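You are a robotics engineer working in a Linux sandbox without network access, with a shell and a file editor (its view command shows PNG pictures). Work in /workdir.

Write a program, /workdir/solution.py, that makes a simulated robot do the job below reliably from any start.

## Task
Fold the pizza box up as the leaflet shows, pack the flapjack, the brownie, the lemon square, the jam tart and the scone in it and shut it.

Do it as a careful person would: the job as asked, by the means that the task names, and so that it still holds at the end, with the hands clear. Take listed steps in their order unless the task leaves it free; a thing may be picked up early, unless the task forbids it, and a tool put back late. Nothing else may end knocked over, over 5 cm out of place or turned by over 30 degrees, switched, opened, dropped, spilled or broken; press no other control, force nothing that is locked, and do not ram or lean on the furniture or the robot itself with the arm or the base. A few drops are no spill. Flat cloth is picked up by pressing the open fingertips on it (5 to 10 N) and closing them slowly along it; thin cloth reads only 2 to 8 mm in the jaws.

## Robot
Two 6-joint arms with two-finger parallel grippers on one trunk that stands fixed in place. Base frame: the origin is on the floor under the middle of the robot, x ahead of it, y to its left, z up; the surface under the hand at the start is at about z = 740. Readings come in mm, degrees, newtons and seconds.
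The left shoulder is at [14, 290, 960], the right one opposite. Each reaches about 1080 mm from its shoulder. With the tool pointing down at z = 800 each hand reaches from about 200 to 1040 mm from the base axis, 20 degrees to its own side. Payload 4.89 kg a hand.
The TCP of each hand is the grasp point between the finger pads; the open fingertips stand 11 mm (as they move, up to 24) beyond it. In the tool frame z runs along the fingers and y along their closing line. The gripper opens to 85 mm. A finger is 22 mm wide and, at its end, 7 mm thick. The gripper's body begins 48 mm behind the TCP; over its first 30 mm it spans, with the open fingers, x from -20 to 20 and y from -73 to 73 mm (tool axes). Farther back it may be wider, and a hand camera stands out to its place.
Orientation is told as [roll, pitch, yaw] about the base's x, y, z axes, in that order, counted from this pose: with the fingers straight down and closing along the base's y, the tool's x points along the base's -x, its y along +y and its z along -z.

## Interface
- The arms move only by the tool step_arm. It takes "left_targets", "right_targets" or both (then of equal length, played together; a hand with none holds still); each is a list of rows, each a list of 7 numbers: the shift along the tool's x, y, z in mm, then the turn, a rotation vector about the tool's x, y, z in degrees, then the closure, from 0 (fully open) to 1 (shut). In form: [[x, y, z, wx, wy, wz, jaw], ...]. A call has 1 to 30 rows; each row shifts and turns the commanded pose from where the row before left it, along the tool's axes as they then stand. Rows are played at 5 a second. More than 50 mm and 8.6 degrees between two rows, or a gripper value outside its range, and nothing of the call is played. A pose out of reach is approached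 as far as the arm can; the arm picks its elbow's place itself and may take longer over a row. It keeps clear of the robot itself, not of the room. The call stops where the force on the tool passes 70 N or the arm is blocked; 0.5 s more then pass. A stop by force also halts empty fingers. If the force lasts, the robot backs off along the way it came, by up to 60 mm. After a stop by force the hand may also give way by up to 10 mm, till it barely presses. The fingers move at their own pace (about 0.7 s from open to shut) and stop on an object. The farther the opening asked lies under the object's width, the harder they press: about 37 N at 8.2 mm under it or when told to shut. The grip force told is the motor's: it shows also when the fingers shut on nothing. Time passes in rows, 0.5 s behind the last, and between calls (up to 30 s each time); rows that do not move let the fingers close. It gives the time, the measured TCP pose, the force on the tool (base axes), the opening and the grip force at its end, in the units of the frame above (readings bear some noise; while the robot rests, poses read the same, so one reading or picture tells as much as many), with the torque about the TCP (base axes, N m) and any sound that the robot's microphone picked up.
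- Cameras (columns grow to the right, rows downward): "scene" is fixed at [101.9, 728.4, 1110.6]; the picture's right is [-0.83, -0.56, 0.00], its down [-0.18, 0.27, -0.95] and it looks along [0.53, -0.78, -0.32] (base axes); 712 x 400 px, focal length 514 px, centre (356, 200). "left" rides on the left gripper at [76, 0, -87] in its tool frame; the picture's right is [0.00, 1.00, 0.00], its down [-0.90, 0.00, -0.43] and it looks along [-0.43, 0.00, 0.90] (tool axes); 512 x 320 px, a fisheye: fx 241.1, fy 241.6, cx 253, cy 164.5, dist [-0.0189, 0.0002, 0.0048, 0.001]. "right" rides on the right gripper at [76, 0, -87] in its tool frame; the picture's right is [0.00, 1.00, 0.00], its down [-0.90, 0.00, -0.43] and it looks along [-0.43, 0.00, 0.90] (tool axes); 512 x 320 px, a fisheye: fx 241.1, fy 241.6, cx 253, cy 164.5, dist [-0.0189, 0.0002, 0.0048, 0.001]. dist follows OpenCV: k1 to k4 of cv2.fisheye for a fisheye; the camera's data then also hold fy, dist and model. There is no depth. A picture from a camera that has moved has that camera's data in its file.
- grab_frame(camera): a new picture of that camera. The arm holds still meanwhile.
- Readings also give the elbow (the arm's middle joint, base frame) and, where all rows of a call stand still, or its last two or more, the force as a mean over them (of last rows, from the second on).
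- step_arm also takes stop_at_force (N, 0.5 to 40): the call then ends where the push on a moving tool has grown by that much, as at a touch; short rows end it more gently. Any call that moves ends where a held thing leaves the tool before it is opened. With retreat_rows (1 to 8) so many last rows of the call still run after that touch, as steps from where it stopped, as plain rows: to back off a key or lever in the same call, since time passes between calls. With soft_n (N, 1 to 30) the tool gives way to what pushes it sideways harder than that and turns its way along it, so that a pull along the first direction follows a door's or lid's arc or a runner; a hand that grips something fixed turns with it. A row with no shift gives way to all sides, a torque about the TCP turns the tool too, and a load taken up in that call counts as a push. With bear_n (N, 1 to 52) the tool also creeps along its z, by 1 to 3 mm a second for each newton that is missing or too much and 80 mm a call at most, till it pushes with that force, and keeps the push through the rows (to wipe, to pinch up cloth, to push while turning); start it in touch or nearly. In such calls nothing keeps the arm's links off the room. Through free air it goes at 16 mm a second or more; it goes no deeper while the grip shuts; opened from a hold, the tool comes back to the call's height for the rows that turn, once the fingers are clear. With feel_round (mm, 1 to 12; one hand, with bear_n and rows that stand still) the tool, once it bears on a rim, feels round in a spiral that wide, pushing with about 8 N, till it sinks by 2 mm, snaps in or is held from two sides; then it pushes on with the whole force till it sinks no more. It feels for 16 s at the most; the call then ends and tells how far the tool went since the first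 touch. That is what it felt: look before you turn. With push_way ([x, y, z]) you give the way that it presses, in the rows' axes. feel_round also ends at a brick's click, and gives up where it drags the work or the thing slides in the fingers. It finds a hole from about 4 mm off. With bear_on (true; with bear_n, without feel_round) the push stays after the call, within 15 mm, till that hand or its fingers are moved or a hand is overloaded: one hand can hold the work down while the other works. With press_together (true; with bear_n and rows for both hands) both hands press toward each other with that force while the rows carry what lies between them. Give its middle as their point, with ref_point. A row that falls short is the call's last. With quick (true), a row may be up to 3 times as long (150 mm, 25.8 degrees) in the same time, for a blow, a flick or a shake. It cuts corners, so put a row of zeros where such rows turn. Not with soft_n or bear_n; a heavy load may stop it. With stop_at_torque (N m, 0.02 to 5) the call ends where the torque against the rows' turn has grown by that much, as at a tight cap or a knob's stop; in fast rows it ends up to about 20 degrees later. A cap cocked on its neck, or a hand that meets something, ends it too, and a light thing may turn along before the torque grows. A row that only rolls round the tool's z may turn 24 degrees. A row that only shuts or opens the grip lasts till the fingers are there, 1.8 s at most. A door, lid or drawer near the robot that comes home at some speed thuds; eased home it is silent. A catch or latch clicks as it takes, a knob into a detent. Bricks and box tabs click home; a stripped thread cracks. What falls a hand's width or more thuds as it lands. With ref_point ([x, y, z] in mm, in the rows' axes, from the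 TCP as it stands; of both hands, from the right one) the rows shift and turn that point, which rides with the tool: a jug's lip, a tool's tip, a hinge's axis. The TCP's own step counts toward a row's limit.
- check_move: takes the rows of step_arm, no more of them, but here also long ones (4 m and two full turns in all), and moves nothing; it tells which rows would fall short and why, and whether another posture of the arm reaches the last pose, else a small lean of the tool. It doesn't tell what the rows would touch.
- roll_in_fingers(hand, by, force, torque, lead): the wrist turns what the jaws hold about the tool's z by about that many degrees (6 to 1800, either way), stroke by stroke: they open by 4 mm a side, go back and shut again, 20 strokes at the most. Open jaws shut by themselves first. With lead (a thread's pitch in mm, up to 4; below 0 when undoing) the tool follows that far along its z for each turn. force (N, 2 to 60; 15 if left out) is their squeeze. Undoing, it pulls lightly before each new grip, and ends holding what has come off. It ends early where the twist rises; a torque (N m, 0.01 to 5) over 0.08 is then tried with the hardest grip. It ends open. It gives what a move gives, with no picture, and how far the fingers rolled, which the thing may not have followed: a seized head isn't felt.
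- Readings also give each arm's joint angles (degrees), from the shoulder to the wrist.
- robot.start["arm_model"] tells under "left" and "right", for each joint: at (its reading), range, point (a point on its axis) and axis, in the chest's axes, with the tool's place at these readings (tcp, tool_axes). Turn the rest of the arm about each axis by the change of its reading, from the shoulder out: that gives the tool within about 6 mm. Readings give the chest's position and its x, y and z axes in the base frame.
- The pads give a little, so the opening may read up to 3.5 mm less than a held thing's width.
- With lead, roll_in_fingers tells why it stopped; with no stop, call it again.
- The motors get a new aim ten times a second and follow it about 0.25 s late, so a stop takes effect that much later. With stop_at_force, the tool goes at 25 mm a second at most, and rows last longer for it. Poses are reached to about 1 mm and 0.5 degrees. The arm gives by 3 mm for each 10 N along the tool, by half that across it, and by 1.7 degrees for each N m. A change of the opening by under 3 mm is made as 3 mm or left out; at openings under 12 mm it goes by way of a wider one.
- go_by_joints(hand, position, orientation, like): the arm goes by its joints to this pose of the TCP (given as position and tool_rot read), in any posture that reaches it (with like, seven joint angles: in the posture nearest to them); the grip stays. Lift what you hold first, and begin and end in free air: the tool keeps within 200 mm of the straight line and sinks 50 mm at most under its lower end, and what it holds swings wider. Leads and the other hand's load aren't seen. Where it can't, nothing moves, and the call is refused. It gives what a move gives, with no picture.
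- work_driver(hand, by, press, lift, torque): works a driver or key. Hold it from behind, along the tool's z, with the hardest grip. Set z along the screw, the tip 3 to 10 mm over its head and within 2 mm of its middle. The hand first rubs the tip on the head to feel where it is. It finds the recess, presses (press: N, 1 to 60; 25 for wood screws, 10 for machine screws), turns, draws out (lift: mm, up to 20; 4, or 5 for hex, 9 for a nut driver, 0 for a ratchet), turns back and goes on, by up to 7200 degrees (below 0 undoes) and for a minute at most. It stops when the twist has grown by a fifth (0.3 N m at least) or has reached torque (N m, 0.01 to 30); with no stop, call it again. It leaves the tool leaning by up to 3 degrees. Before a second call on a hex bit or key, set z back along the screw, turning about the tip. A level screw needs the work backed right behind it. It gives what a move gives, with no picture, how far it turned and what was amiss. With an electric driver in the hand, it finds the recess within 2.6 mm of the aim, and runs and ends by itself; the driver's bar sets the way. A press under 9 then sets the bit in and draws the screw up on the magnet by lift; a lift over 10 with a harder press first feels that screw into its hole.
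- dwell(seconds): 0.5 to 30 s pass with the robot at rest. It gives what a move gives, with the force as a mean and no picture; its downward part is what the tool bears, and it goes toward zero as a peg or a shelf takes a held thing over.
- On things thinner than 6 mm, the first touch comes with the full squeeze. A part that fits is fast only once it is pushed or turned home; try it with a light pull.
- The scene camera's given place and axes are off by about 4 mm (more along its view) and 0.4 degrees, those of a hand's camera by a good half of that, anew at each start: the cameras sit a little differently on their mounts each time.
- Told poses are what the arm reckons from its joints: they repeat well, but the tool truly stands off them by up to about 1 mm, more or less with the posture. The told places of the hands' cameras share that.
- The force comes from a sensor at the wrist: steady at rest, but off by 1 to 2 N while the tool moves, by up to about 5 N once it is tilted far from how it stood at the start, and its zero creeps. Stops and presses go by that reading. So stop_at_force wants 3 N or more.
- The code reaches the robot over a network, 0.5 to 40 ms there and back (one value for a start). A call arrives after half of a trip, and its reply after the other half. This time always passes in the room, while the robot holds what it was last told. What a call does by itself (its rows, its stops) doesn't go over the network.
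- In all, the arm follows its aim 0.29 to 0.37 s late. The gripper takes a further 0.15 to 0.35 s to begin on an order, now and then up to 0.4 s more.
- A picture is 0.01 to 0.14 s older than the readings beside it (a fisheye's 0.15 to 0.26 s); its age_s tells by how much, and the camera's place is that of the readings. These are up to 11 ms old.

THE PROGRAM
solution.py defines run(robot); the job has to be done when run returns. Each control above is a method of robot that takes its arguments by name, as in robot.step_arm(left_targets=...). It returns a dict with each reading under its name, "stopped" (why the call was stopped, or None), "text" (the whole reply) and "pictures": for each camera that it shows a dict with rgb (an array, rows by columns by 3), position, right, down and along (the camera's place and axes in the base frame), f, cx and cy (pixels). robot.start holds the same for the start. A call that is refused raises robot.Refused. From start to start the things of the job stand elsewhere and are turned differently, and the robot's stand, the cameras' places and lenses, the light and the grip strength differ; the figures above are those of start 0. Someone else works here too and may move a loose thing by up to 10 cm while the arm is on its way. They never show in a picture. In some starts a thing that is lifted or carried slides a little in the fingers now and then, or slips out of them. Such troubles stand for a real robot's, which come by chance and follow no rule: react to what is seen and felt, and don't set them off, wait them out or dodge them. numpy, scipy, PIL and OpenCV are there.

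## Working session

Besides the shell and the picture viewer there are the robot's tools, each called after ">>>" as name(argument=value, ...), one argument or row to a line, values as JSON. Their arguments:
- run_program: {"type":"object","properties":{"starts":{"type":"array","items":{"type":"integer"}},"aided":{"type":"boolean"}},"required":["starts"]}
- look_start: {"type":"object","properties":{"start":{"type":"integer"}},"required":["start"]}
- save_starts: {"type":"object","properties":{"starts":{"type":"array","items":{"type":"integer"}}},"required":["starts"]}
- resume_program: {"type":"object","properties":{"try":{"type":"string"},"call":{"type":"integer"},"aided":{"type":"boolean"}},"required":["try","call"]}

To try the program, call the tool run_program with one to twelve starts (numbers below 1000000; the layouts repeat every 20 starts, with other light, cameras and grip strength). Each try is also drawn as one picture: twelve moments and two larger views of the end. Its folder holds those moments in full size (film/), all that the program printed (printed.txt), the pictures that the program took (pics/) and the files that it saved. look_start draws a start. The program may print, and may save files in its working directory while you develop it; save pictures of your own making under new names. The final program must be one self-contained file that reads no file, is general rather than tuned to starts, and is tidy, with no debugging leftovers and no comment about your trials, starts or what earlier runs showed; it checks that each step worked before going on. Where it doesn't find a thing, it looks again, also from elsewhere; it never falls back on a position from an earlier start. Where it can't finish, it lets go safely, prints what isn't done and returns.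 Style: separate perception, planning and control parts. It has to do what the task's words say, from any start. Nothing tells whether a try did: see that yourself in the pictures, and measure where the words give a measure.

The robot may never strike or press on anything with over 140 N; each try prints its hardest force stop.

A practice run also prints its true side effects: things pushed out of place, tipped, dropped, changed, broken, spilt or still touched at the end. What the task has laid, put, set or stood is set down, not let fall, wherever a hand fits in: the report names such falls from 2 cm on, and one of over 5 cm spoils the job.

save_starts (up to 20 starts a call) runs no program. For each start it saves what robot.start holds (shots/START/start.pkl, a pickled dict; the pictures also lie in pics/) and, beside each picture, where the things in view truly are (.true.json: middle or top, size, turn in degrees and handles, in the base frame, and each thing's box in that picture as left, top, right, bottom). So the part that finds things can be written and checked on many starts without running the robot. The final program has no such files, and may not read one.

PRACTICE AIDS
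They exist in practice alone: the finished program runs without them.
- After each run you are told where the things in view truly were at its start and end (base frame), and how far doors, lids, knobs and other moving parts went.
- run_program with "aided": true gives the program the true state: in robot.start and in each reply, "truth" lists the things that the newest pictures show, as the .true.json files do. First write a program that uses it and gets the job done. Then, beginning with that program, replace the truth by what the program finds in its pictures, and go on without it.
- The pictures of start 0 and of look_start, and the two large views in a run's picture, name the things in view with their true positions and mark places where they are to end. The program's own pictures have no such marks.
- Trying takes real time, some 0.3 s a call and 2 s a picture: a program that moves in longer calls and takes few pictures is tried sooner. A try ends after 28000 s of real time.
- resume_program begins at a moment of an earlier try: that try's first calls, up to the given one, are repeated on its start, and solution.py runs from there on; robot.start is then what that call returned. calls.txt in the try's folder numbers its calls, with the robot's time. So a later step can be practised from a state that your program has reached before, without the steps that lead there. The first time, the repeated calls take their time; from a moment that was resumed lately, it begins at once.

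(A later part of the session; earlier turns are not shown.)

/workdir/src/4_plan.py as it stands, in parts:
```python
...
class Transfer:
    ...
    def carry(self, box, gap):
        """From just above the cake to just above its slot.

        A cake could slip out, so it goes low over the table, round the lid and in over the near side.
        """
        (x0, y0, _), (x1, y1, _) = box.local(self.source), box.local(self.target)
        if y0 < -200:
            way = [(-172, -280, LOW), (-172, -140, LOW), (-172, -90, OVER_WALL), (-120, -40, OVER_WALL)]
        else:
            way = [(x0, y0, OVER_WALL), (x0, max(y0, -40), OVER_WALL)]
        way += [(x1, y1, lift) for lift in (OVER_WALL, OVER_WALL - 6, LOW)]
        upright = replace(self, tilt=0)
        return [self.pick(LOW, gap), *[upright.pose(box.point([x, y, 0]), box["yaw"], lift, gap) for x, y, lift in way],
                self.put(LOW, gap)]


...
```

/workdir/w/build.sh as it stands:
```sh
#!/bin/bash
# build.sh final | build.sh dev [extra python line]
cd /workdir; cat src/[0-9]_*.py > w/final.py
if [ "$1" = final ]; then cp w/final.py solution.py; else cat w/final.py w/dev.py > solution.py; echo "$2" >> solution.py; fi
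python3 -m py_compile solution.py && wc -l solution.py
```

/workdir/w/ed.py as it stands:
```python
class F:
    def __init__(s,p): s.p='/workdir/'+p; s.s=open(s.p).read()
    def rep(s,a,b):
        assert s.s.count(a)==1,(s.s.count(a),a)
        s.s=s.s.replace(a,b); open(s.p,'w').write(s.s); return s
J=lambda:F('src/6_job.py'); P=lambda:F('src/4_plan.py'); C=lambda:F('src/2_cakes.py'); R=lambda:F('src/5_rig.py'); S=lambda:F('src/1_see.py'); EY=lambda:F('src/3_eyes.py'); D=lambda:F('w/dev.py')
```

```bash
cd /workdir; cat src/0_head.py src/2_cakes.py src/3_eyes.py; cat w/dev.py; cat w/dry.py
```

```text
"""Folds the pizza box, packs the five cakes in it and shuts it.

Parts: geometry (frames and the card's model), perception (pictures to the state of
the box and the cakes), planning (tool paths) and control (moves, checks, retries).
Lengths are in mm, angles in degrees and forces in N.
"""
import re
from dataclasses import dataclass, field, replace
from functools import partial
from itertools import product

import cv2
import numpy as np
from scipy.spatial.transform import Rotation

# ======================================================================================
# Geometry
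# ======================================================================================

X, Y, Z = np.eye(3)
TABLE = 740.0                       # height of the table top
CARD = 2.75                         # thickness of the card
OPEN = 85.3                         # widest opening of a gripper
DOWN = np.diag([-1.0, 1.0, -1.0])   # tool axes with the fingers straight down
HANDS = ("left", "right")


class Trouble(Exception):
    """A step cannot go on as planned."""


def sind(angle):
    return np.sin(np.radians(angle))


def cosd(angle):
    return np.cos(np.radians(angle))


def wrap(angle, period=360.0):
    """The equivalent of an angle that lies nearest to zero."""
    return (angle + period / 2) % period - period / 2


def turn(x=0.0, y=0.0, z=0.0):
    """Matrix of a rotation vector."""
    return cv2.Rodrigues(np.radians([x, y, z]))[0]


def facing(yaw, lean_x=0.0, lean_y=0.0):
    """Tool axes pointing down, turned by yaw, with the wrist leaning toward +x and +y."""
    return turn(-lean_y, lean_x) @ turn(z=yaw) @ DOWN


def attitude(axes):
    """The yaw and the two leans from which `facing` makes these axes."""
    up = -axes[:, 2]
    lean_x, lean_y = up[:2] * np.degrees(np.arccos(min(1.0, up[2]))) / (np.hypot(*up[:2]) + 1e-9)
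    level = turn(-lean_y, lean_x).T @ axes @ DOWN
    return np.array([np.degrees(np.arctan2(level[1, 0], level[0, 0])), lean_x, lean_y])


def tip_length(gap):
    """How far the fingertips stand beyond the TCP at this opening."""
    return np.sqrt(57.15 ** 2 - (gap / 2 - 6.7) ** 2) - 32.85


@dataclass(frozen=True, eq=False)
class Pose:
    """Place, axes and opening of a gripper."""
    place: np.ndarray
    axes: np.ndarray
    gap: float

    def shifted(self, x=0.0, y=0.0, z=0.0):
        return replace(self, place=self.place + [x, y, z])

    def opened(self, gap):
        return replace(self, gap=gap)

    @property
    def tip(self):
        return self.place + tip_length(self.gap) * self.axes[:, 2]


def at_tip(point, axes, gap=0.0, toward=None):
    """Pose with the middle of the fingertips, or the tip on the side `toward`, at a point."""
    side = 0.0 if toward is None else np.sign(axes[:, 1] @ toward) * gap / 2
    return Pose(np.asarray(point, float) - axes @ [0, side, tip_length(gap)], axes, gap)


@dataclass(frozen=True, eq=False)
class Panel:
    """A face of the flat blank. It folds up about the line `hinge` along `out`."""
    parent: str
    out: np.ndarray
    hinge: float
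    outline: list


def symmetric(*half):
    return [*half, *[(-x, y) for x, y in reversed(half)]]


def lay_out_blank():
    """The panels in the box's frame: origin under the base's middle, +y to the front wall."""
    panels = {
        "base": Panel("", Y, 0.0, symmetric((86.5, -91.5), (86.5, 91.5))),
        "front wall": Panel("base", Y, 91.5, symmetric((88.5, 91.5), (88.5, 139))),
        "wall top": Panel("front wall", Y, 139, symmetric((84, 139), (84, 146))),
        "inner wall": Panel("wall top", Y, 146, symmetric(
            (84.5, 146), (81, 193.2), (65, 193.2), (63, 196.2), (32, 196.2), (30, 193.2))),
        "back wall": Panel("base", -Y, 91.5, symmetric((87.5, -91.5), (87.5, -140))),
        "lid": Panel("back wall", -Y, 140, symmetric((82.5, -140), (82.5, -313))),
        "flap": Panel("lid", -Y, 313, symmetric((78.5, -313), (66.2, -354))),
    }
    for side, sign in (("far", 1), ("near", -1)):
        for name, parent, out, hinge, outline in (
            ("side", "base", sign * X, 86.5, [(86.5, -89), (135, -89), (135, 88), (86.5, 88)]),
            ("front ear", f"{side} side", Y, 88,
             [(90.5, 88), (133.5, 88), (133.5, 128), (123, 148.3), (90.5, 148.3)]),
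            ("back ear", f"{side} side", -Y, 89,
             [(90, -89), (133.8, -89), (133.8, -123.5), (123, -144), (90, -144)]),
            ("wing", "lid", sign * X, 82,
             [(82, -147), (100, -153.5), (114, -170), (123.5, -192), (123.5, -292), (82, -307)]),
        ):
            panels[f"{side} {name}"] = Panel(parent, out, hinge, [(sign * x, y) for x, y in outline])
    return panels


PANELS = lay_out_blank()
CREASES = [name for name in PANELS if name != "base"]
PLACEMENT = ["x", "y", "yaw"]


class Box(dict):
    """State of the box: x, y and yaw of its base, and the angle of each crease."""

    def but(self, changes):
        return Box({**self, **changes})

    @property
    def origin(self):
        return np.array([self["x"], self["y"], TABLE])

    @property
    def axes(self):
        return turn(z=self["yaw"])

    def point(self, local):
        return self.origin + np.asarray(local, float) @ self.axes.T

    def local(self, point):
        return (np.asarray(point, float) - self.origin) @ self.axes

    def pose(self, local):
        return Pose(self.point(local.place), self.axes @ local.axes, local.gap)

    def path(self, poses):
        return [self.pose(pose) for pose in poses]

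    def frames(self):
        """For each panel, the rotation and shift that take the flat blank to where it is."""
        frames = {"base": (self.axes, self.origin)}
        for name in CREASES:
            panel = PANELS[name]
            axes, shift = frames[panel.parent]
            pivot = panel.out * panel.hinge + Z * CARD / 2
            folded = axes @ turn(panel.out[1] * self[name], -panel.out[0] * self[name])
            frames[name] = folded, shift + (axes - folded) @ pivot
        return frames


# ---- the cakes -----------------------------------------------------------------------

CAKE_FOOT = TABLE + 3.5     # about where a cake's foot is, on the tray or in the box


@dataclass(frozen=True)
class Cake:
    """A cake to pack. Its width lies along its yaw."""
    name: str
    colour: str
    width: float
    length: float
    height: float
    round: bool = False
    taper: float = 1.0

    @property
    def symmetry(self):
        """The turn after which it looks the same."""
        return 1.0 if self.round else 90.0 if abs(self.length - self.width) < 4 else 180.0

    def rim(self):
        """Points round its top, seen from above, and the outward normals there."""
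        if self.round:
            normals = np.array([turn(z=angle) @ X for angle in range(0, 360, 15)])
            return normals * self.width / 2, normals
        half = np.array([self.width, self.length, 0]) / 2
        normals = np.repeat([X, Y, -X, -Y], 6, axis=0)
        along = np.cross(Z, normals) * np.tile(np.linspace(-0.85, 0.85, 6), 4)[:, None]
        return (normals + along) * half, normals


CAKES = (
    Cake("flapjack", "orange", 36, 50, 18),
    Cake("brownie", "brown", 42, 42, 20),
    Cake("lemon square", "pale", 41, 41, 19.5),
    Cake("jam tart", "red", 45, 45, 18, round=True, taper=0.75),
    Cake("scone", "orange", 45, 45, 18, round=True),
)


@dataclass(frozen=True, eq=False)
class Sighting:
    """Where a cake was seen, and how well its shape fitted (0 to 1)."""
    place: np.ndarray
    yaw: float
    score: float


def can_show(view, cake):
    """In an overexposed picture a pale cake is as white as the tray."""
    return not (view.clipped and cake.colour == "pale")


def likely_places(view, cake, grid, pitch):
    """The grid's points round which the picture has the colour of this cake's top."""
    rgb = sample(view.smooth, view.project(grid))
    known = view.camera
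    warm = warmth(rgb) - known.table_warmth
    green = greenness(rgb) - max(known.table_greenness, 0.22)    # Overexposed, the table loses its tint.
    level = rgb[..., 1]
    light = level / (cv2.medianBlur(level.astype(np.uint8), int(50 / pitch) * 2 + 1) + 1.0)
    shows = {
        "orange": (light > 0.72) & (((warm > 0.66) & (green > -0.2)) | ((warm > 0.3) & (green > 0.15))),
        "brown": (light < 1.0) & (warm > 0.12) & (warm < 0.75) & (green < -0.26) & (green > -0.75),
        "pale": (warm < 0.5) & (((light > 1.1) & (warm > -0.02) & (green > -0.12)) | ((light > 1.03) & (level > 240))),
        "red": green < -0.8,
    }[cake.colour].astype(np.float32)

    def mean_within(image, size):
        return cv2.blur(image, (int(size / pitch) | 1,) * 2)

    return grid[(mean_within(shows, 22) > 0.7) & (mean_within(shows, 74) < 0.62)]


def outline_scores(view, cake, places, yaw):
    """How clearly the picture shows the cake's edges if its top's middle is at each place."""
    points, normals = (part @ turn(z=yaw).T for part in cake.rim())
    top = places[:, None] + points
    foot = places[:, None] + points * cake.taper - cake.height * Z
    sight = view.place - top
    side_seen = np.sum((sight * cake.height / sight[..., 2:] - points * (1 - cake.taper)) * normals, -1)
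    weights = np.concatenate([np.ones(top.shape[:2]), np.clip(side_seen / 3, 0, 1)], 1)
    blur = max(1.5, 2.2 * np.linalg.norm(sight, axis=-1).mean() / view.lens["f"])
    rims, across = np.concatenate([top, foot], 1), blur * np.concatenate([normals, normals])
    inner, outer = (sample(view.smooth, view.project(rims + sign * across)) for sign in (-1, 1))
    step = np.linalg.norm(np.log((inner + 15) / (outer + 15)), axis=-1) * (outer.max(-1) > 0)
    return np.sum(weights * step / (step + 0.22), 1) / weights.sum(1)


def fit_cake(view, cake, places):
    """The best fit of the cake's shape at or near one of these places."""
    def best_of(places, yaws):
        scores = np.array([outline_scores(view, cake, places, yaw) for yaw in yaws])
        which_yaw, which_place = np.unravel_index(scores.argmax(), scores.shape)
        return Sighting(places[which_place], yaws[which_yaw], scores.max())

    best = best_of(places, np.arange(0, cake.symmetry, 7.5))
    for size in (1.2, 0.4):
        nearby = best.place + size * table_grid((-3, 4), (-3, 4), 1, 0).reshape(-1, 3)
        best = best_of(nearby, [0.0] if cake.round else best.yaw + 2 * size * np.arange(-2, 3))
    return best


def find_cake(view, cake, centre, radius, foot=CAKE_FOOT):
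    """Looks for a cake within a square about a place. Gives a Sighting or None."""
    pitch, margin = 2.0, 50
    (x, y), reach = centre[:2], radius + margin
    grid = table_grid((x - reach, x + reach), (y - reach, y + reach), pitch, foot + cake.height)
    places = likely_places(view, cake, grid, pitch)
    places = places[np.abs(places[:, :2] - [x, y]).max(1) < radius]
    places = places[::1 + len(places) // 1500]
    rivals = [other for other in CAKES if other.colour == cake.colour and other is not cake]
    for _ in range(3):
        if not len(places):
            break
        seen = fit_cake(view, cake, places)
        here = np.linalg.norm(places - seen.place, axis=1) < 25
        if seen.score < 0.45:
            break
        if all(fit_cake(view, rival, np.vstack([seen.place, places[here]])).score < seen.score for rival in rivals):
            return seen
        places = places[~here]
    return None


def find_again(view, cake, seen):
    """The cake's outline where it was seen, or None. In shade or glare its colour may not show."""
    again = fit_cake(view, cake, seen.place[None])
    return again if again.score > 0.45 and np.linalg.norm(again.place - seen.place) < 4.5 else None


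# ---- keeping track -------------------------------------------------------------------

class Eyes:
    """Takes pictures, and keeps the state of the box up to date from them."""

    def __init__(self, rig):
        self.rig = rig
        self.cameras = {name: Camera() for name in ("scene", *HANDS)}
        self.box = None
        self.assumed = dict.fromkeys(CREASES, 0.0)      # crease angles as last measured
        self.slack = dict.fromkeys(CREASES, 1.5)        # how far they may have strayed

    def views_of(self, pictures):
        return [View(name, picture, self.cameras[name]) for name, picture in pictures.items()]

    def views(self, *names):
        return self.views_of(self.rig.pictures(names or self.cameras))

    def discover(self, views):
        """Finds the flat blank without knowing where it was. Tells whether it did."""
        self.box = find_blank(views)
        if self.box is not None:
            for _ in range(2):
                learn_colours(views, self.box)
                self.box, _ = fit_box(views, self.box, self.box, {"x": 20, "y": 20, "yaw": 5})
        return self.box is not None

    def calibrate(self, rounds):
        """Learns the cameras' colours and mounts from several rounds of views of the flat blank.

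        Tells whether the blank lay in the same place in all of them.
        """
        for camera in self.cameras.values():
            camera.mount = np.zeros(6)
        if not (self.discover([view for view in rounds[0] if view.name in HANDS]) or self.discover(rounds[0])):
            return False
        views = [view for views in rounds for view in views]
        learn_colours(views, self.box)
        self.box, _ = fit_box(views, self.box, self.box, {"x": 20, "y": 20, "yaw": 5}, calibrate=True)
        return all(np.linalg.norm(search_box(views, self.box, []).origin - self.box.origin) < 15 for views in rounds)

    def assume(self, angles, slack):
        self.assumed.update(angles)
        self.slack.update(dict.fromkeys(angles, slack))

    def look(self, expected=None):
        """Finds the box again, and measures the creases that should now stand as expected."""
        expected = expected or {}
        spread = {"x": 10, "y": 10, "yaw": 3, **self.slack, **dict.fromkeys(expected, 12.0)}
        for _ in range(3):
            views = self.views()
            start = search_box(views, self.box.but({**self.assumed, **expected}), list(expected))
            box, doubt = fit_box(views, start, start, spread)
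            if max(doubt["x"], doubt["y"]) < 2.0:
                self.box = box
                self.assume({name: box[name] for name in expected}, 3.0)
                return box
        raise Trouble("the box is not to be seen")




# ---- DEV HOOKS
import pickle as _pk, time as _time
np.set_printoptions(precision=1,suppress=True,linewidth=220)
class _Spy:
    def __init__(s,robot):
        s.r=robot; s.start=robot.start; s.Refused=robot.Refused; s.T={}; s.n=0; s.last=robot.start; s.rec=[]; s.es=[]; s.maxF=0; s.upd(robot.start); s.tag=''
    def upd(s,o):
        for t in o.get('truth') or []: s.T[t['name'].replace('pizza box ','').replace('left ','far ').replace('right ','near ').replace('lid wing','wing').replace('lid flap','flap')]=t
        if 'clock' in o and 'left_position' in o: s.last=o
    def __getattr__(s,name):
        f=getattr(s.r,name)
        def call(**k):
            s.n+=1; o=f(**k); s.upd(o)
            if name=='step_arm':
                extra=[l for l in o['text'].split('\n') if not l.startswith(('left_','right_','chest','clock','left joints','right joints','stops so far'))]
                if extra: print('   NOTE',s.n,*[e[:120].replace('the commanded pose is now the measured one','').replace('the held thing left the tool','left').replace('stopped in ','') for e in extra])
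                if _VERBOSE and any(v in s.tag for v in _VERBOSE): print('    ',s.n,*['%s F%s g%.1f/%.1f'%(h[0],np.array(o[h+'_ft_force']),o[h+'_finger_gap'],o[h+'_grip_force']) for h in HANDS if h+'_targets' in k],s.angles())
            if name=='check_move' and 'short' in o['text']: print(' short',end='')
            return o
        return call
    def angles(s):
        old=s.__dict__.setdefault('old',{}); out=[]
        for k in CREASES:
            if k in s.T and abs(s.T[k]['now']-old.get(k,0))>1.5: old[k]=s.T[k]['now']; out.append(_ab(k)+'=%.0f'%old[k])
        return ' '.join(out)
    def box(s):
        b=s.T.get('pizza box'); return b and Box({'x':b['centre'][0],'y':b['centre'][1],'yaw':wrap(b['yaw']-180),**{k:s.T[k]['now'] if k in s.T else 0 for k in CREASES}})
def _ab(k): return ''.join(w[0] for w in k.split()).upper()+('g' if 'wing' in k else '')
_S=None; _VERBOSE=[]
_look=Eyes.look
def _dlook(self,expected=None):
    pre=dict(box=dict(self.box),assumed=dict(self.assumed),slack=dict(self.slack),expected=expected); b=_look(self,expected); t=_S.box()
    _S.rec.append(dict(kind='look',n=_S.n,tag=_S.tag,pre=pre,pics=_S.pics,cams={k:dict(c.__dict__) for k,c in self.cameras.items()},truth=t and dict(t)))
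    if t:
        e=np.array([b[k]-t[k] for k in PLACEMENT])
        _S.es.append(e)
        if expected or np.abs(e).max()>4.5: print('  L',_S.n,'e%s'%e if np.abs(e).max()>4 else '',*['%s %.0f/%.0f'%(_ab(k),b[k],t[k]) for k in CREASES if k in (expected or {}) or abs(b[k]-t[k])>7 and k not in('wall top','inner wall')],'tilt' if _S.T['pizza box'].get('tilt',0)>1 else '')
    else: print('  L',_S.n,np.array([b[k] for k in PLACEMENT]),*['%s %.0f'%(_ab(k),b[k]) for k in (expected or {})])
    return b
Eyes.look=_dlook
_pics=Rig.pictures
def _dpics(self,names):
    p=_pics(self,names); _S.pics={k:{**v,'rgb':cv2.imencode('.png',np.asarray(v['rgb']))[1]} for k,v in p.items()}; return p
Rig.pictures=_dpics
_find=find_cake
def find_cake(view,cake,centre,radius,foot=CAKE_FOOT):
    s=_find(view,cake,centre,radius,foot); t=_S.T.get(cake.name)
    _S.rec.append(dict(kind='cake',n=_S.n,tag=_S.tag,pics=_S.pics,cam=dict(view.camera.__dict__),name=view.name,args=(cake.name,np.array(centre),radius,foot),truth=t))
    e=None if s is None or not t else (s.place-t['centre'])[:2]
    if radius<100 and (s is None or e is None or np.abs(e).max()>3.5) or e is not None and np.abs(e).max()>8: print('  C',_S.n,cake.name[:5],'r%d'%radius,None if s is None else '%s %.2f'%(e,s.score))
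    return s
_ach=Job.achieve
def _dach(self,name,step):
    global _RESUME
    if _RESUME:
        if name!=_RESUME['tag']: return True
        e=self.eyes; p=_RESUME['pre']; e.box=Box(p['box']); e.assumed=p['assumed']; e.slack=p['slack']
        for k,c in _RESUME['cams'].items(): e.cameras[k].__dict__.update({a:np.array(v) if a=='mount' else v for a,v in c.items()})
        for h in HANDS:
            if self.rig.aim[h].gap<1.5: self.rig.aim[h]=self.rig.aim[h].opened(0)
        self.blank=Box(_RESUME['blank']); _RESUME=None
    _S.tag=name; print('== %s [%d,'%(name,_S.n),end='')
    if _STOP and _STOP in name: raise StopIteration
    if _ONCE:
        if not step(): raise StopIteration
        return True
    return _ach(self,name,step)
Job.achieve=_dach
_STOP=None
def run(robot):
    global _S
    _S=_Spy(robot)
    if _RESUME:
        _S.n=_RESUME['n']; _S.start={**_S.dwell(seconds=.5),'arm_model':_RESUME['arm'],'chest position':_RESUME['chest']}
    try:
        j=Job(_S); j.run()
        if _DWELL: a=_S.box(); j.rig.wait(30); j.rig.wait(30); j.eyes.views(); print('creep',a['lid'],_S.box()['lid'])
    except StopIteration: pass
    finally:
        t=_S.box(); print('END',_S.n,'%.0fs'%_S.last['clock'],t and ' '.join('%s=%.0f'%(_ab(k),v) for k,v in t.items()))
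        if t: print('  cakes',*[t.local(_S.T[c.name]['centre']).round() for c in CAKES if c.name in _S.T])
        if _S.es: print('  pose err mean',np.mean(_S.es,0),'sd',np.std(_S.es,0))
        if _SAVE: _pk.dump(_S.rec,open('rec.pkl','wb'))
_SAVE=True
_RESUME=None; _ONCE=False; _TRACE=0
_move=Rig.move
def _dmove(self,paths,step=48.,spin=8.4,**k):
    if not _TRACE or k or any(self.aim[h].tip[2]>TABLE+_TRACEZ and p[-1].tip[2]>TABLE+_TRACEZ for h,p in paths.items()): return _move(self,paths,step,spin,**k)
    for i in range(0,max(map(len,paths.values())),_TRACE):
        _move(self,{h:p[i:i+_TRACE] or p[-1:] for h,p in paths.items()},step,spin); t=_S.box()
        print('     ',_S.n,*['%s %s g%.0f F%s'%(h[0],t.local(self.pose(h).tip).round(),self.pose(h).gap,self.force(h).round()) for h in paths],_S.angles())
    return False
Rig.move=_dmove; _TRACEZ=70
_holds=Job.holds_cake
def _dholds(self):
    t=self.carrying; g=self.rig.grip(t.hand); r=_holds(self)
    if _HOLDPIC:
        v,=self.eyes.views(t.hand); tip=self.rig.pose(t.hand).tip; s=find_cake(v,t.cake,tip,14,tip[2]-GRIP_DEPTH-2); print('   hold %.1f/%.1f'%(self.rig.pose(t.hand).gap,g),s and round(s.score,2),end='')
    return r
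Job.holds_cake=_dholds; _HOLDPIC=False
_DWELL=False
_sl=find_again
def find_again(view,cake,seen):
    a=fit_cake(view,cake,seen.place[None]); r=_sl(view,cake,seen); print(' %.2f'%a.score if r else 'ALARM %.2f'%a.score,end=' '); return r
_pt=Job.press_tabs
def _dpt(self,y):
    g=self.go; F=[0]
    def go(*a,**k): g(*a,**k); F[0]=max(F[0],np.linalg.norm(self.rig.force('right')))
    self.go=go; r=_pt(self,y); del self.go; print('   press %.0fN'%F[0],r); return r
Job.press_tabs=_dpt
"""dry run of the real program with stubbed perception: reach, arm-arm, gripper-vs-card in travel"""
import sys,io,contextlib
from fake import *
from scipy.spatial import cKDTree
ns={}; exec(open('/workdir/w/final.py').read(),ns); globals().update({k:v for k,v in ns.items() if k not in('Rot','np')})
import os; ALL=os.environ.get('ALL')
def one(n):
    f=Fake(n); f.start['chest position']=f.d['chest position']; f.trav=False; b=f.T['pizza box']['centre']; f.plans=[]
    def cm(**k):
        (h,rows),=k.items(); h=h[:-8]; A=f.arm[h]; j=A.q.copy(); p,R=f.cmd[h]
        for r in rows:
            r=np.array(r); n_=int(max(np.linalg.norm(r[:3])/50,np.linalg.norm(r[3:6])/10))+1
            for t in np.arange(1,n_+1)/n_: j,e=A.ik(p+R@r[:3]*t,R@Rot.from_rotvec(r[3:6]*t,degrees=True).as_matrix(),j)
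            p,R=p+R@r[:3],R@Rot.from_rotvec(r[3:6],degrees=True).as_matrix()
            if e>1 or j[2]<12: return {'text':'short'}
        return {'text':''}
    f.check_move=cm
    job=Job(f); eyes=job.eyes; eyes.box=Box({**dict.fromkeys(CREASES,0.),'x':b[0]+3,'y':b[1]+2,'yaw':1.})
    job.blank=eyes.box; eyes.discover=lambda v:True; eyes.calibrate=lambda v:True
    eyes.views=lambda *a:[type('V',(),{'clipped':False,'above_fingers':lambda s:s})()]*(len(a) or 3)
    def look(e=None): eyes.assume(e or {},3); eyes.box=eyes.box.but(eyes.assumed); return eyes.box
    eyes.look=look
    where={c.name:Sighting(np.array(f.T[c.name]['centre'],float),f.T[c.name]['yaw'],.6) for c in CAKES}
    def fc(view,cake,centre,radius,foot=0):
        if radius==25: where[cake.name]=Sighting(np.array(centre),0,.6)
        f.nf=getattr(f,'nf',0)+(radius>100)
        return None if ALL and radius>100 and f.nf<62 else where[cake.name]
    ns['find_cake']=fc; ns['find_again']=lambda v,c,s:s; job.holds_cake=lambda:True
    if os.environ.get('SLIDE'):
        ff=job.free_flap; job.free_flap=lambda:(ff(),job.slide_box(28),ff())
    ho=job.hover_over
    def hover(c):
        t=ho(c); f.plans.append('%s%d/%d/%d p%.0f'%(t.hand[0]+'*'*(t.span!=c.width),t.source_yaw,t.target_yaw,t.tilt,t.play)); return t
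    job.hover_over=hover
    ach=job.achieve
    def achieve(name,step): f.tag=name; return ach(name,step)
    job.achieve=achieve
    tr=job.rig.travel
    def travel(*a,**k):
        P=np.concatenate([(lambda o:np.array([(x,y,1.4) for x in np.arange(o[:,0].min(),o[:,0].max()+1,5) for y in np.arange(o[:,1].min(),o[:,1].max()+1,5)]))(np.array(PANELS[m].outline))@A.T+s for m,(A,s) in eyes.box.frames().items()])
        f.tree=cKDTree(P[P[:,2]>748]) if (P[:,2]>748).any() else None; tr(*a,**k); f.tree=None
    job.rig.travel=travel; f.tree=None
    pi=job.put_in
    def put_in():
        nonlocal tr
        keep=tr; r=[]; tr=lambda:r.append(pi()); travel(); tr=keep; return r[0]
    job.put_in=put_in
    note=f.note
    def note2(k,v,w=''):
        note(k,v,w+(' %s L%s R%s'%('T' if f.tree is not None else '',*[(f.cmd[h][0]-f.box).round().astype(int) for h in HANDS]) if k=='arms' else ''))
        if k=='arms' and f.tree is not None:
            for h in HANDS:
                for m,(a,b,r) in f.C[h].items():
                    if m[:3] in('pad','lin','pal','cam','bod'): note('card',f.tree.query(a+np.linspace(0,1,6)[:,None]*(b-a))[0].min()-r,h[0]+m+str((f.cmd[h][0]-f.box).round()))
    f.note=note2
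    rp=f.reply
    def reply():
        o=rp(); o['text']='heard: click, click' if 'latch' in f.tag else ''
        for h in HANDS: o[h+'_grip_force']=2; o[h+'_finger_gap']=max(o[h+'_finger_gap'],2.7)
        return o
    f.reply=reply
    out=io.StringIO()
    with contextlib.redirect_stdout(out): job.run()
    print(n,round(f.t),*f.plans,out.getvalue().replace('The box is folded, packed and shut.\n','')[:300]); return f.W
if __name__=='__main__':
    from multiprocessing import Pool
    starts=[int(a) for a in sys.argv[1:]] or range(20); W={}
    for n,w in zip(starts,Pool(2).map(one,starts)):
        for k,v in w.items():
            if k not in W or v[0]<W[k][0]: W[k]=(*v,n)
    lim={'ik':0,'radius':0,'elbow':-8,'wrist':0,'j7':0,'leaflet':10,'table':15,'arms':42,'card':6}
    for tag in dict.fromkeys(k[0] for k in W):
        s=' | '.join('%s %.0f %s s%d'%(k[1],*v) for k,v in W.items() if k[0]==tag and v[0]<lim[k[1]])
        if s: print(tag,'|',s)
```

```bash
cd /workdir/w; python3 - <<'E'
from ed import *
P().rep("upright = replace(self, tilt=0)","upright = replace(self, tilt=min(self.tilt, 0))")
E
./build.sh dev; OMP_NUM_THREADS=1 python3 dry.py 2>&1 | cut -c1-260
```

```text
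1752 solution.py
0 515 r26/91/0 p6 r32/1/0 p6 r38/1/0 p6 r-1/1/0 p6 r5/1/0 p6 
1 529 r-45/-89/0 p6 r-39/1/0 p6 r-33/1/0 p6 r3/1/0 p6 r-6/1/0 p6 
2 526 r-30/-89/0 p6 r-24/1/0 p6 r-18/1/0 p6 r3/1/0 p6 r-6/1/0 p6 
6 530 r-88/-89/0 p6 r8/1/0 p6 r14/1/0 p6 r5/1/0 p6 r-4/1/0 p6 
7 516 r-14/-89/0 p6 r-8/1/0 p6 r-2/1/0 p6 r4/1/0 p6 r-5/1/0 p6 
8 515 r24/91/0 p6 r30/1/0 p6 r36/1/0 p6 r-3/1/0 p6 r3/1/0 p6 
15 522 r80/91/0 p6 r-4/1/0 p6 r2/1/0 p6 r-7/1/0 p6 r-1/1/0 p6 
16 518 r88/91/0 p6 r4/1/0 p6 r10/1/0 p6 r1/1/0 p6 r7/1/0 p6 
17 518 r-78/-89/0 p6 r18/1/-10 p6 r24/1/0 p6 r0/1/0 p6 r6/1/0 p6 
3 532 r75/91/0 p6 r-9/1/0 p6 r-3/1/0 p6 r3/1/0 p6 r-6/1/0 p6 
4 521 r-89/-89/0 p6 r7/1/0 p6 r13/1/0 p6 r4/1/0 p6 r-5/1/0 p6 
5 529 r44/91/0 p6 r-40/1/0 p6 r-34/1/0 p6 r2/1/0 p6 r-7/1/0 p6 
9 529 r39/91/0 p6 r45/1/0 p6 r-39/1/0 p6 r-3/1/0 p6 r3/1/10 p6 
10 519 r73/91/0 p6 r-11/1/0 p6 r-5/1/10 p6 r1/1/0 p6 r-8/1/10 p6 
11 518 r86/91/0 p6 r2/1/10 p6 r8/1/0 p6 r-1/1/0 p6 r5/1/0 p6 
12 518 r-2/-89/0 p6 r4/1/0 p6 r10/1/0 p6 r1/1/0 p6 r7/1/0 p6 
13 532 r-85/-89/0 p6 r11/1/0 p6 r17/1/0 p6 r-7/1/0 p6 r-1/1/0 p6 
14 516 r21/91/0 p6 r27/1/0 p6 r33/1/0 p6 r-6/1/0 p6 r0/1/0 p6 
18 528 r-7/-89/0 p6 r-1/1/0 p6 r5/1/0 p6 r-4/1/0 p6 r2/1/0 p6 
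19 526 r-22/-89/0 p6 r-16/1/0 p6 r-10/1/0 p6 r-4/1/0 p6 r2/1/0 p6 
fold the far side up | arms 29 link-1/link1  L[75  3 37] R[-26 -29  14] s1
fold the near side up | arms 20 link-1/link-1  L[27 31 15] R[-69   1  37] s9
turn the far front ear in | arms 23 link-1/palm T L[27 31 99] R[-57 -17 103] s0
crease the inner wall | arms 23 palm/link1  L[ 2 73 21] R[  4 -28  14] s1
lift the front wall | arms 38 palm/palm  L[ 1 93 86] R[  4 -28  14] s0
roll the front wall over and latch it | arms 21 body/link-1  L[-20  88  36] R[58 72 87] s18
turn the far back ear in | card -1 llink1[ 3. 25. 18.] s7
turn the near back ear in | card -1 llink1[ 3. 25. 18.] s7
crease the near wing | arms 22 palm/palm  L[  44 -184   15] R[ -56 -214   32] s1 | card -1 llink1[ 3. 25. 18.] s7
crease the far wing | arms 22 palm/palm  L[ -32 -185   15] R[  69 -212   32] s0
crease the flap | arms 18 palm/palm  L[  16 -184   15] R[ -41 -240   17] s1
raise the back wall | arms 27 w2/w3  L[ 3 22 15] R[   0 -200  184] s1 | card 2 lbody[ 3. 22. 15.] s0
pack the flapjack | leaflet 2 palm s12
pack the brownie | card 4 rlink1[49. 32. 27.] s0
pack the lemon square | card 4 rlink1[-44.  30.  27.] s17
pack the jam tart | card 2 rlink-1[  52. -132.   27.] s9
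pack the scone | card 1 rlink-1[-43. -34.  27.] s4
tuck the wings in | card -8 rlink1[-70. -46. 156.] s7
press the lid shut | card -0 lpad1[  4. -54. 118.] s9
push the box to where both hands can work on it | card 2 lbody[ 3. 22. 15.] s18
```

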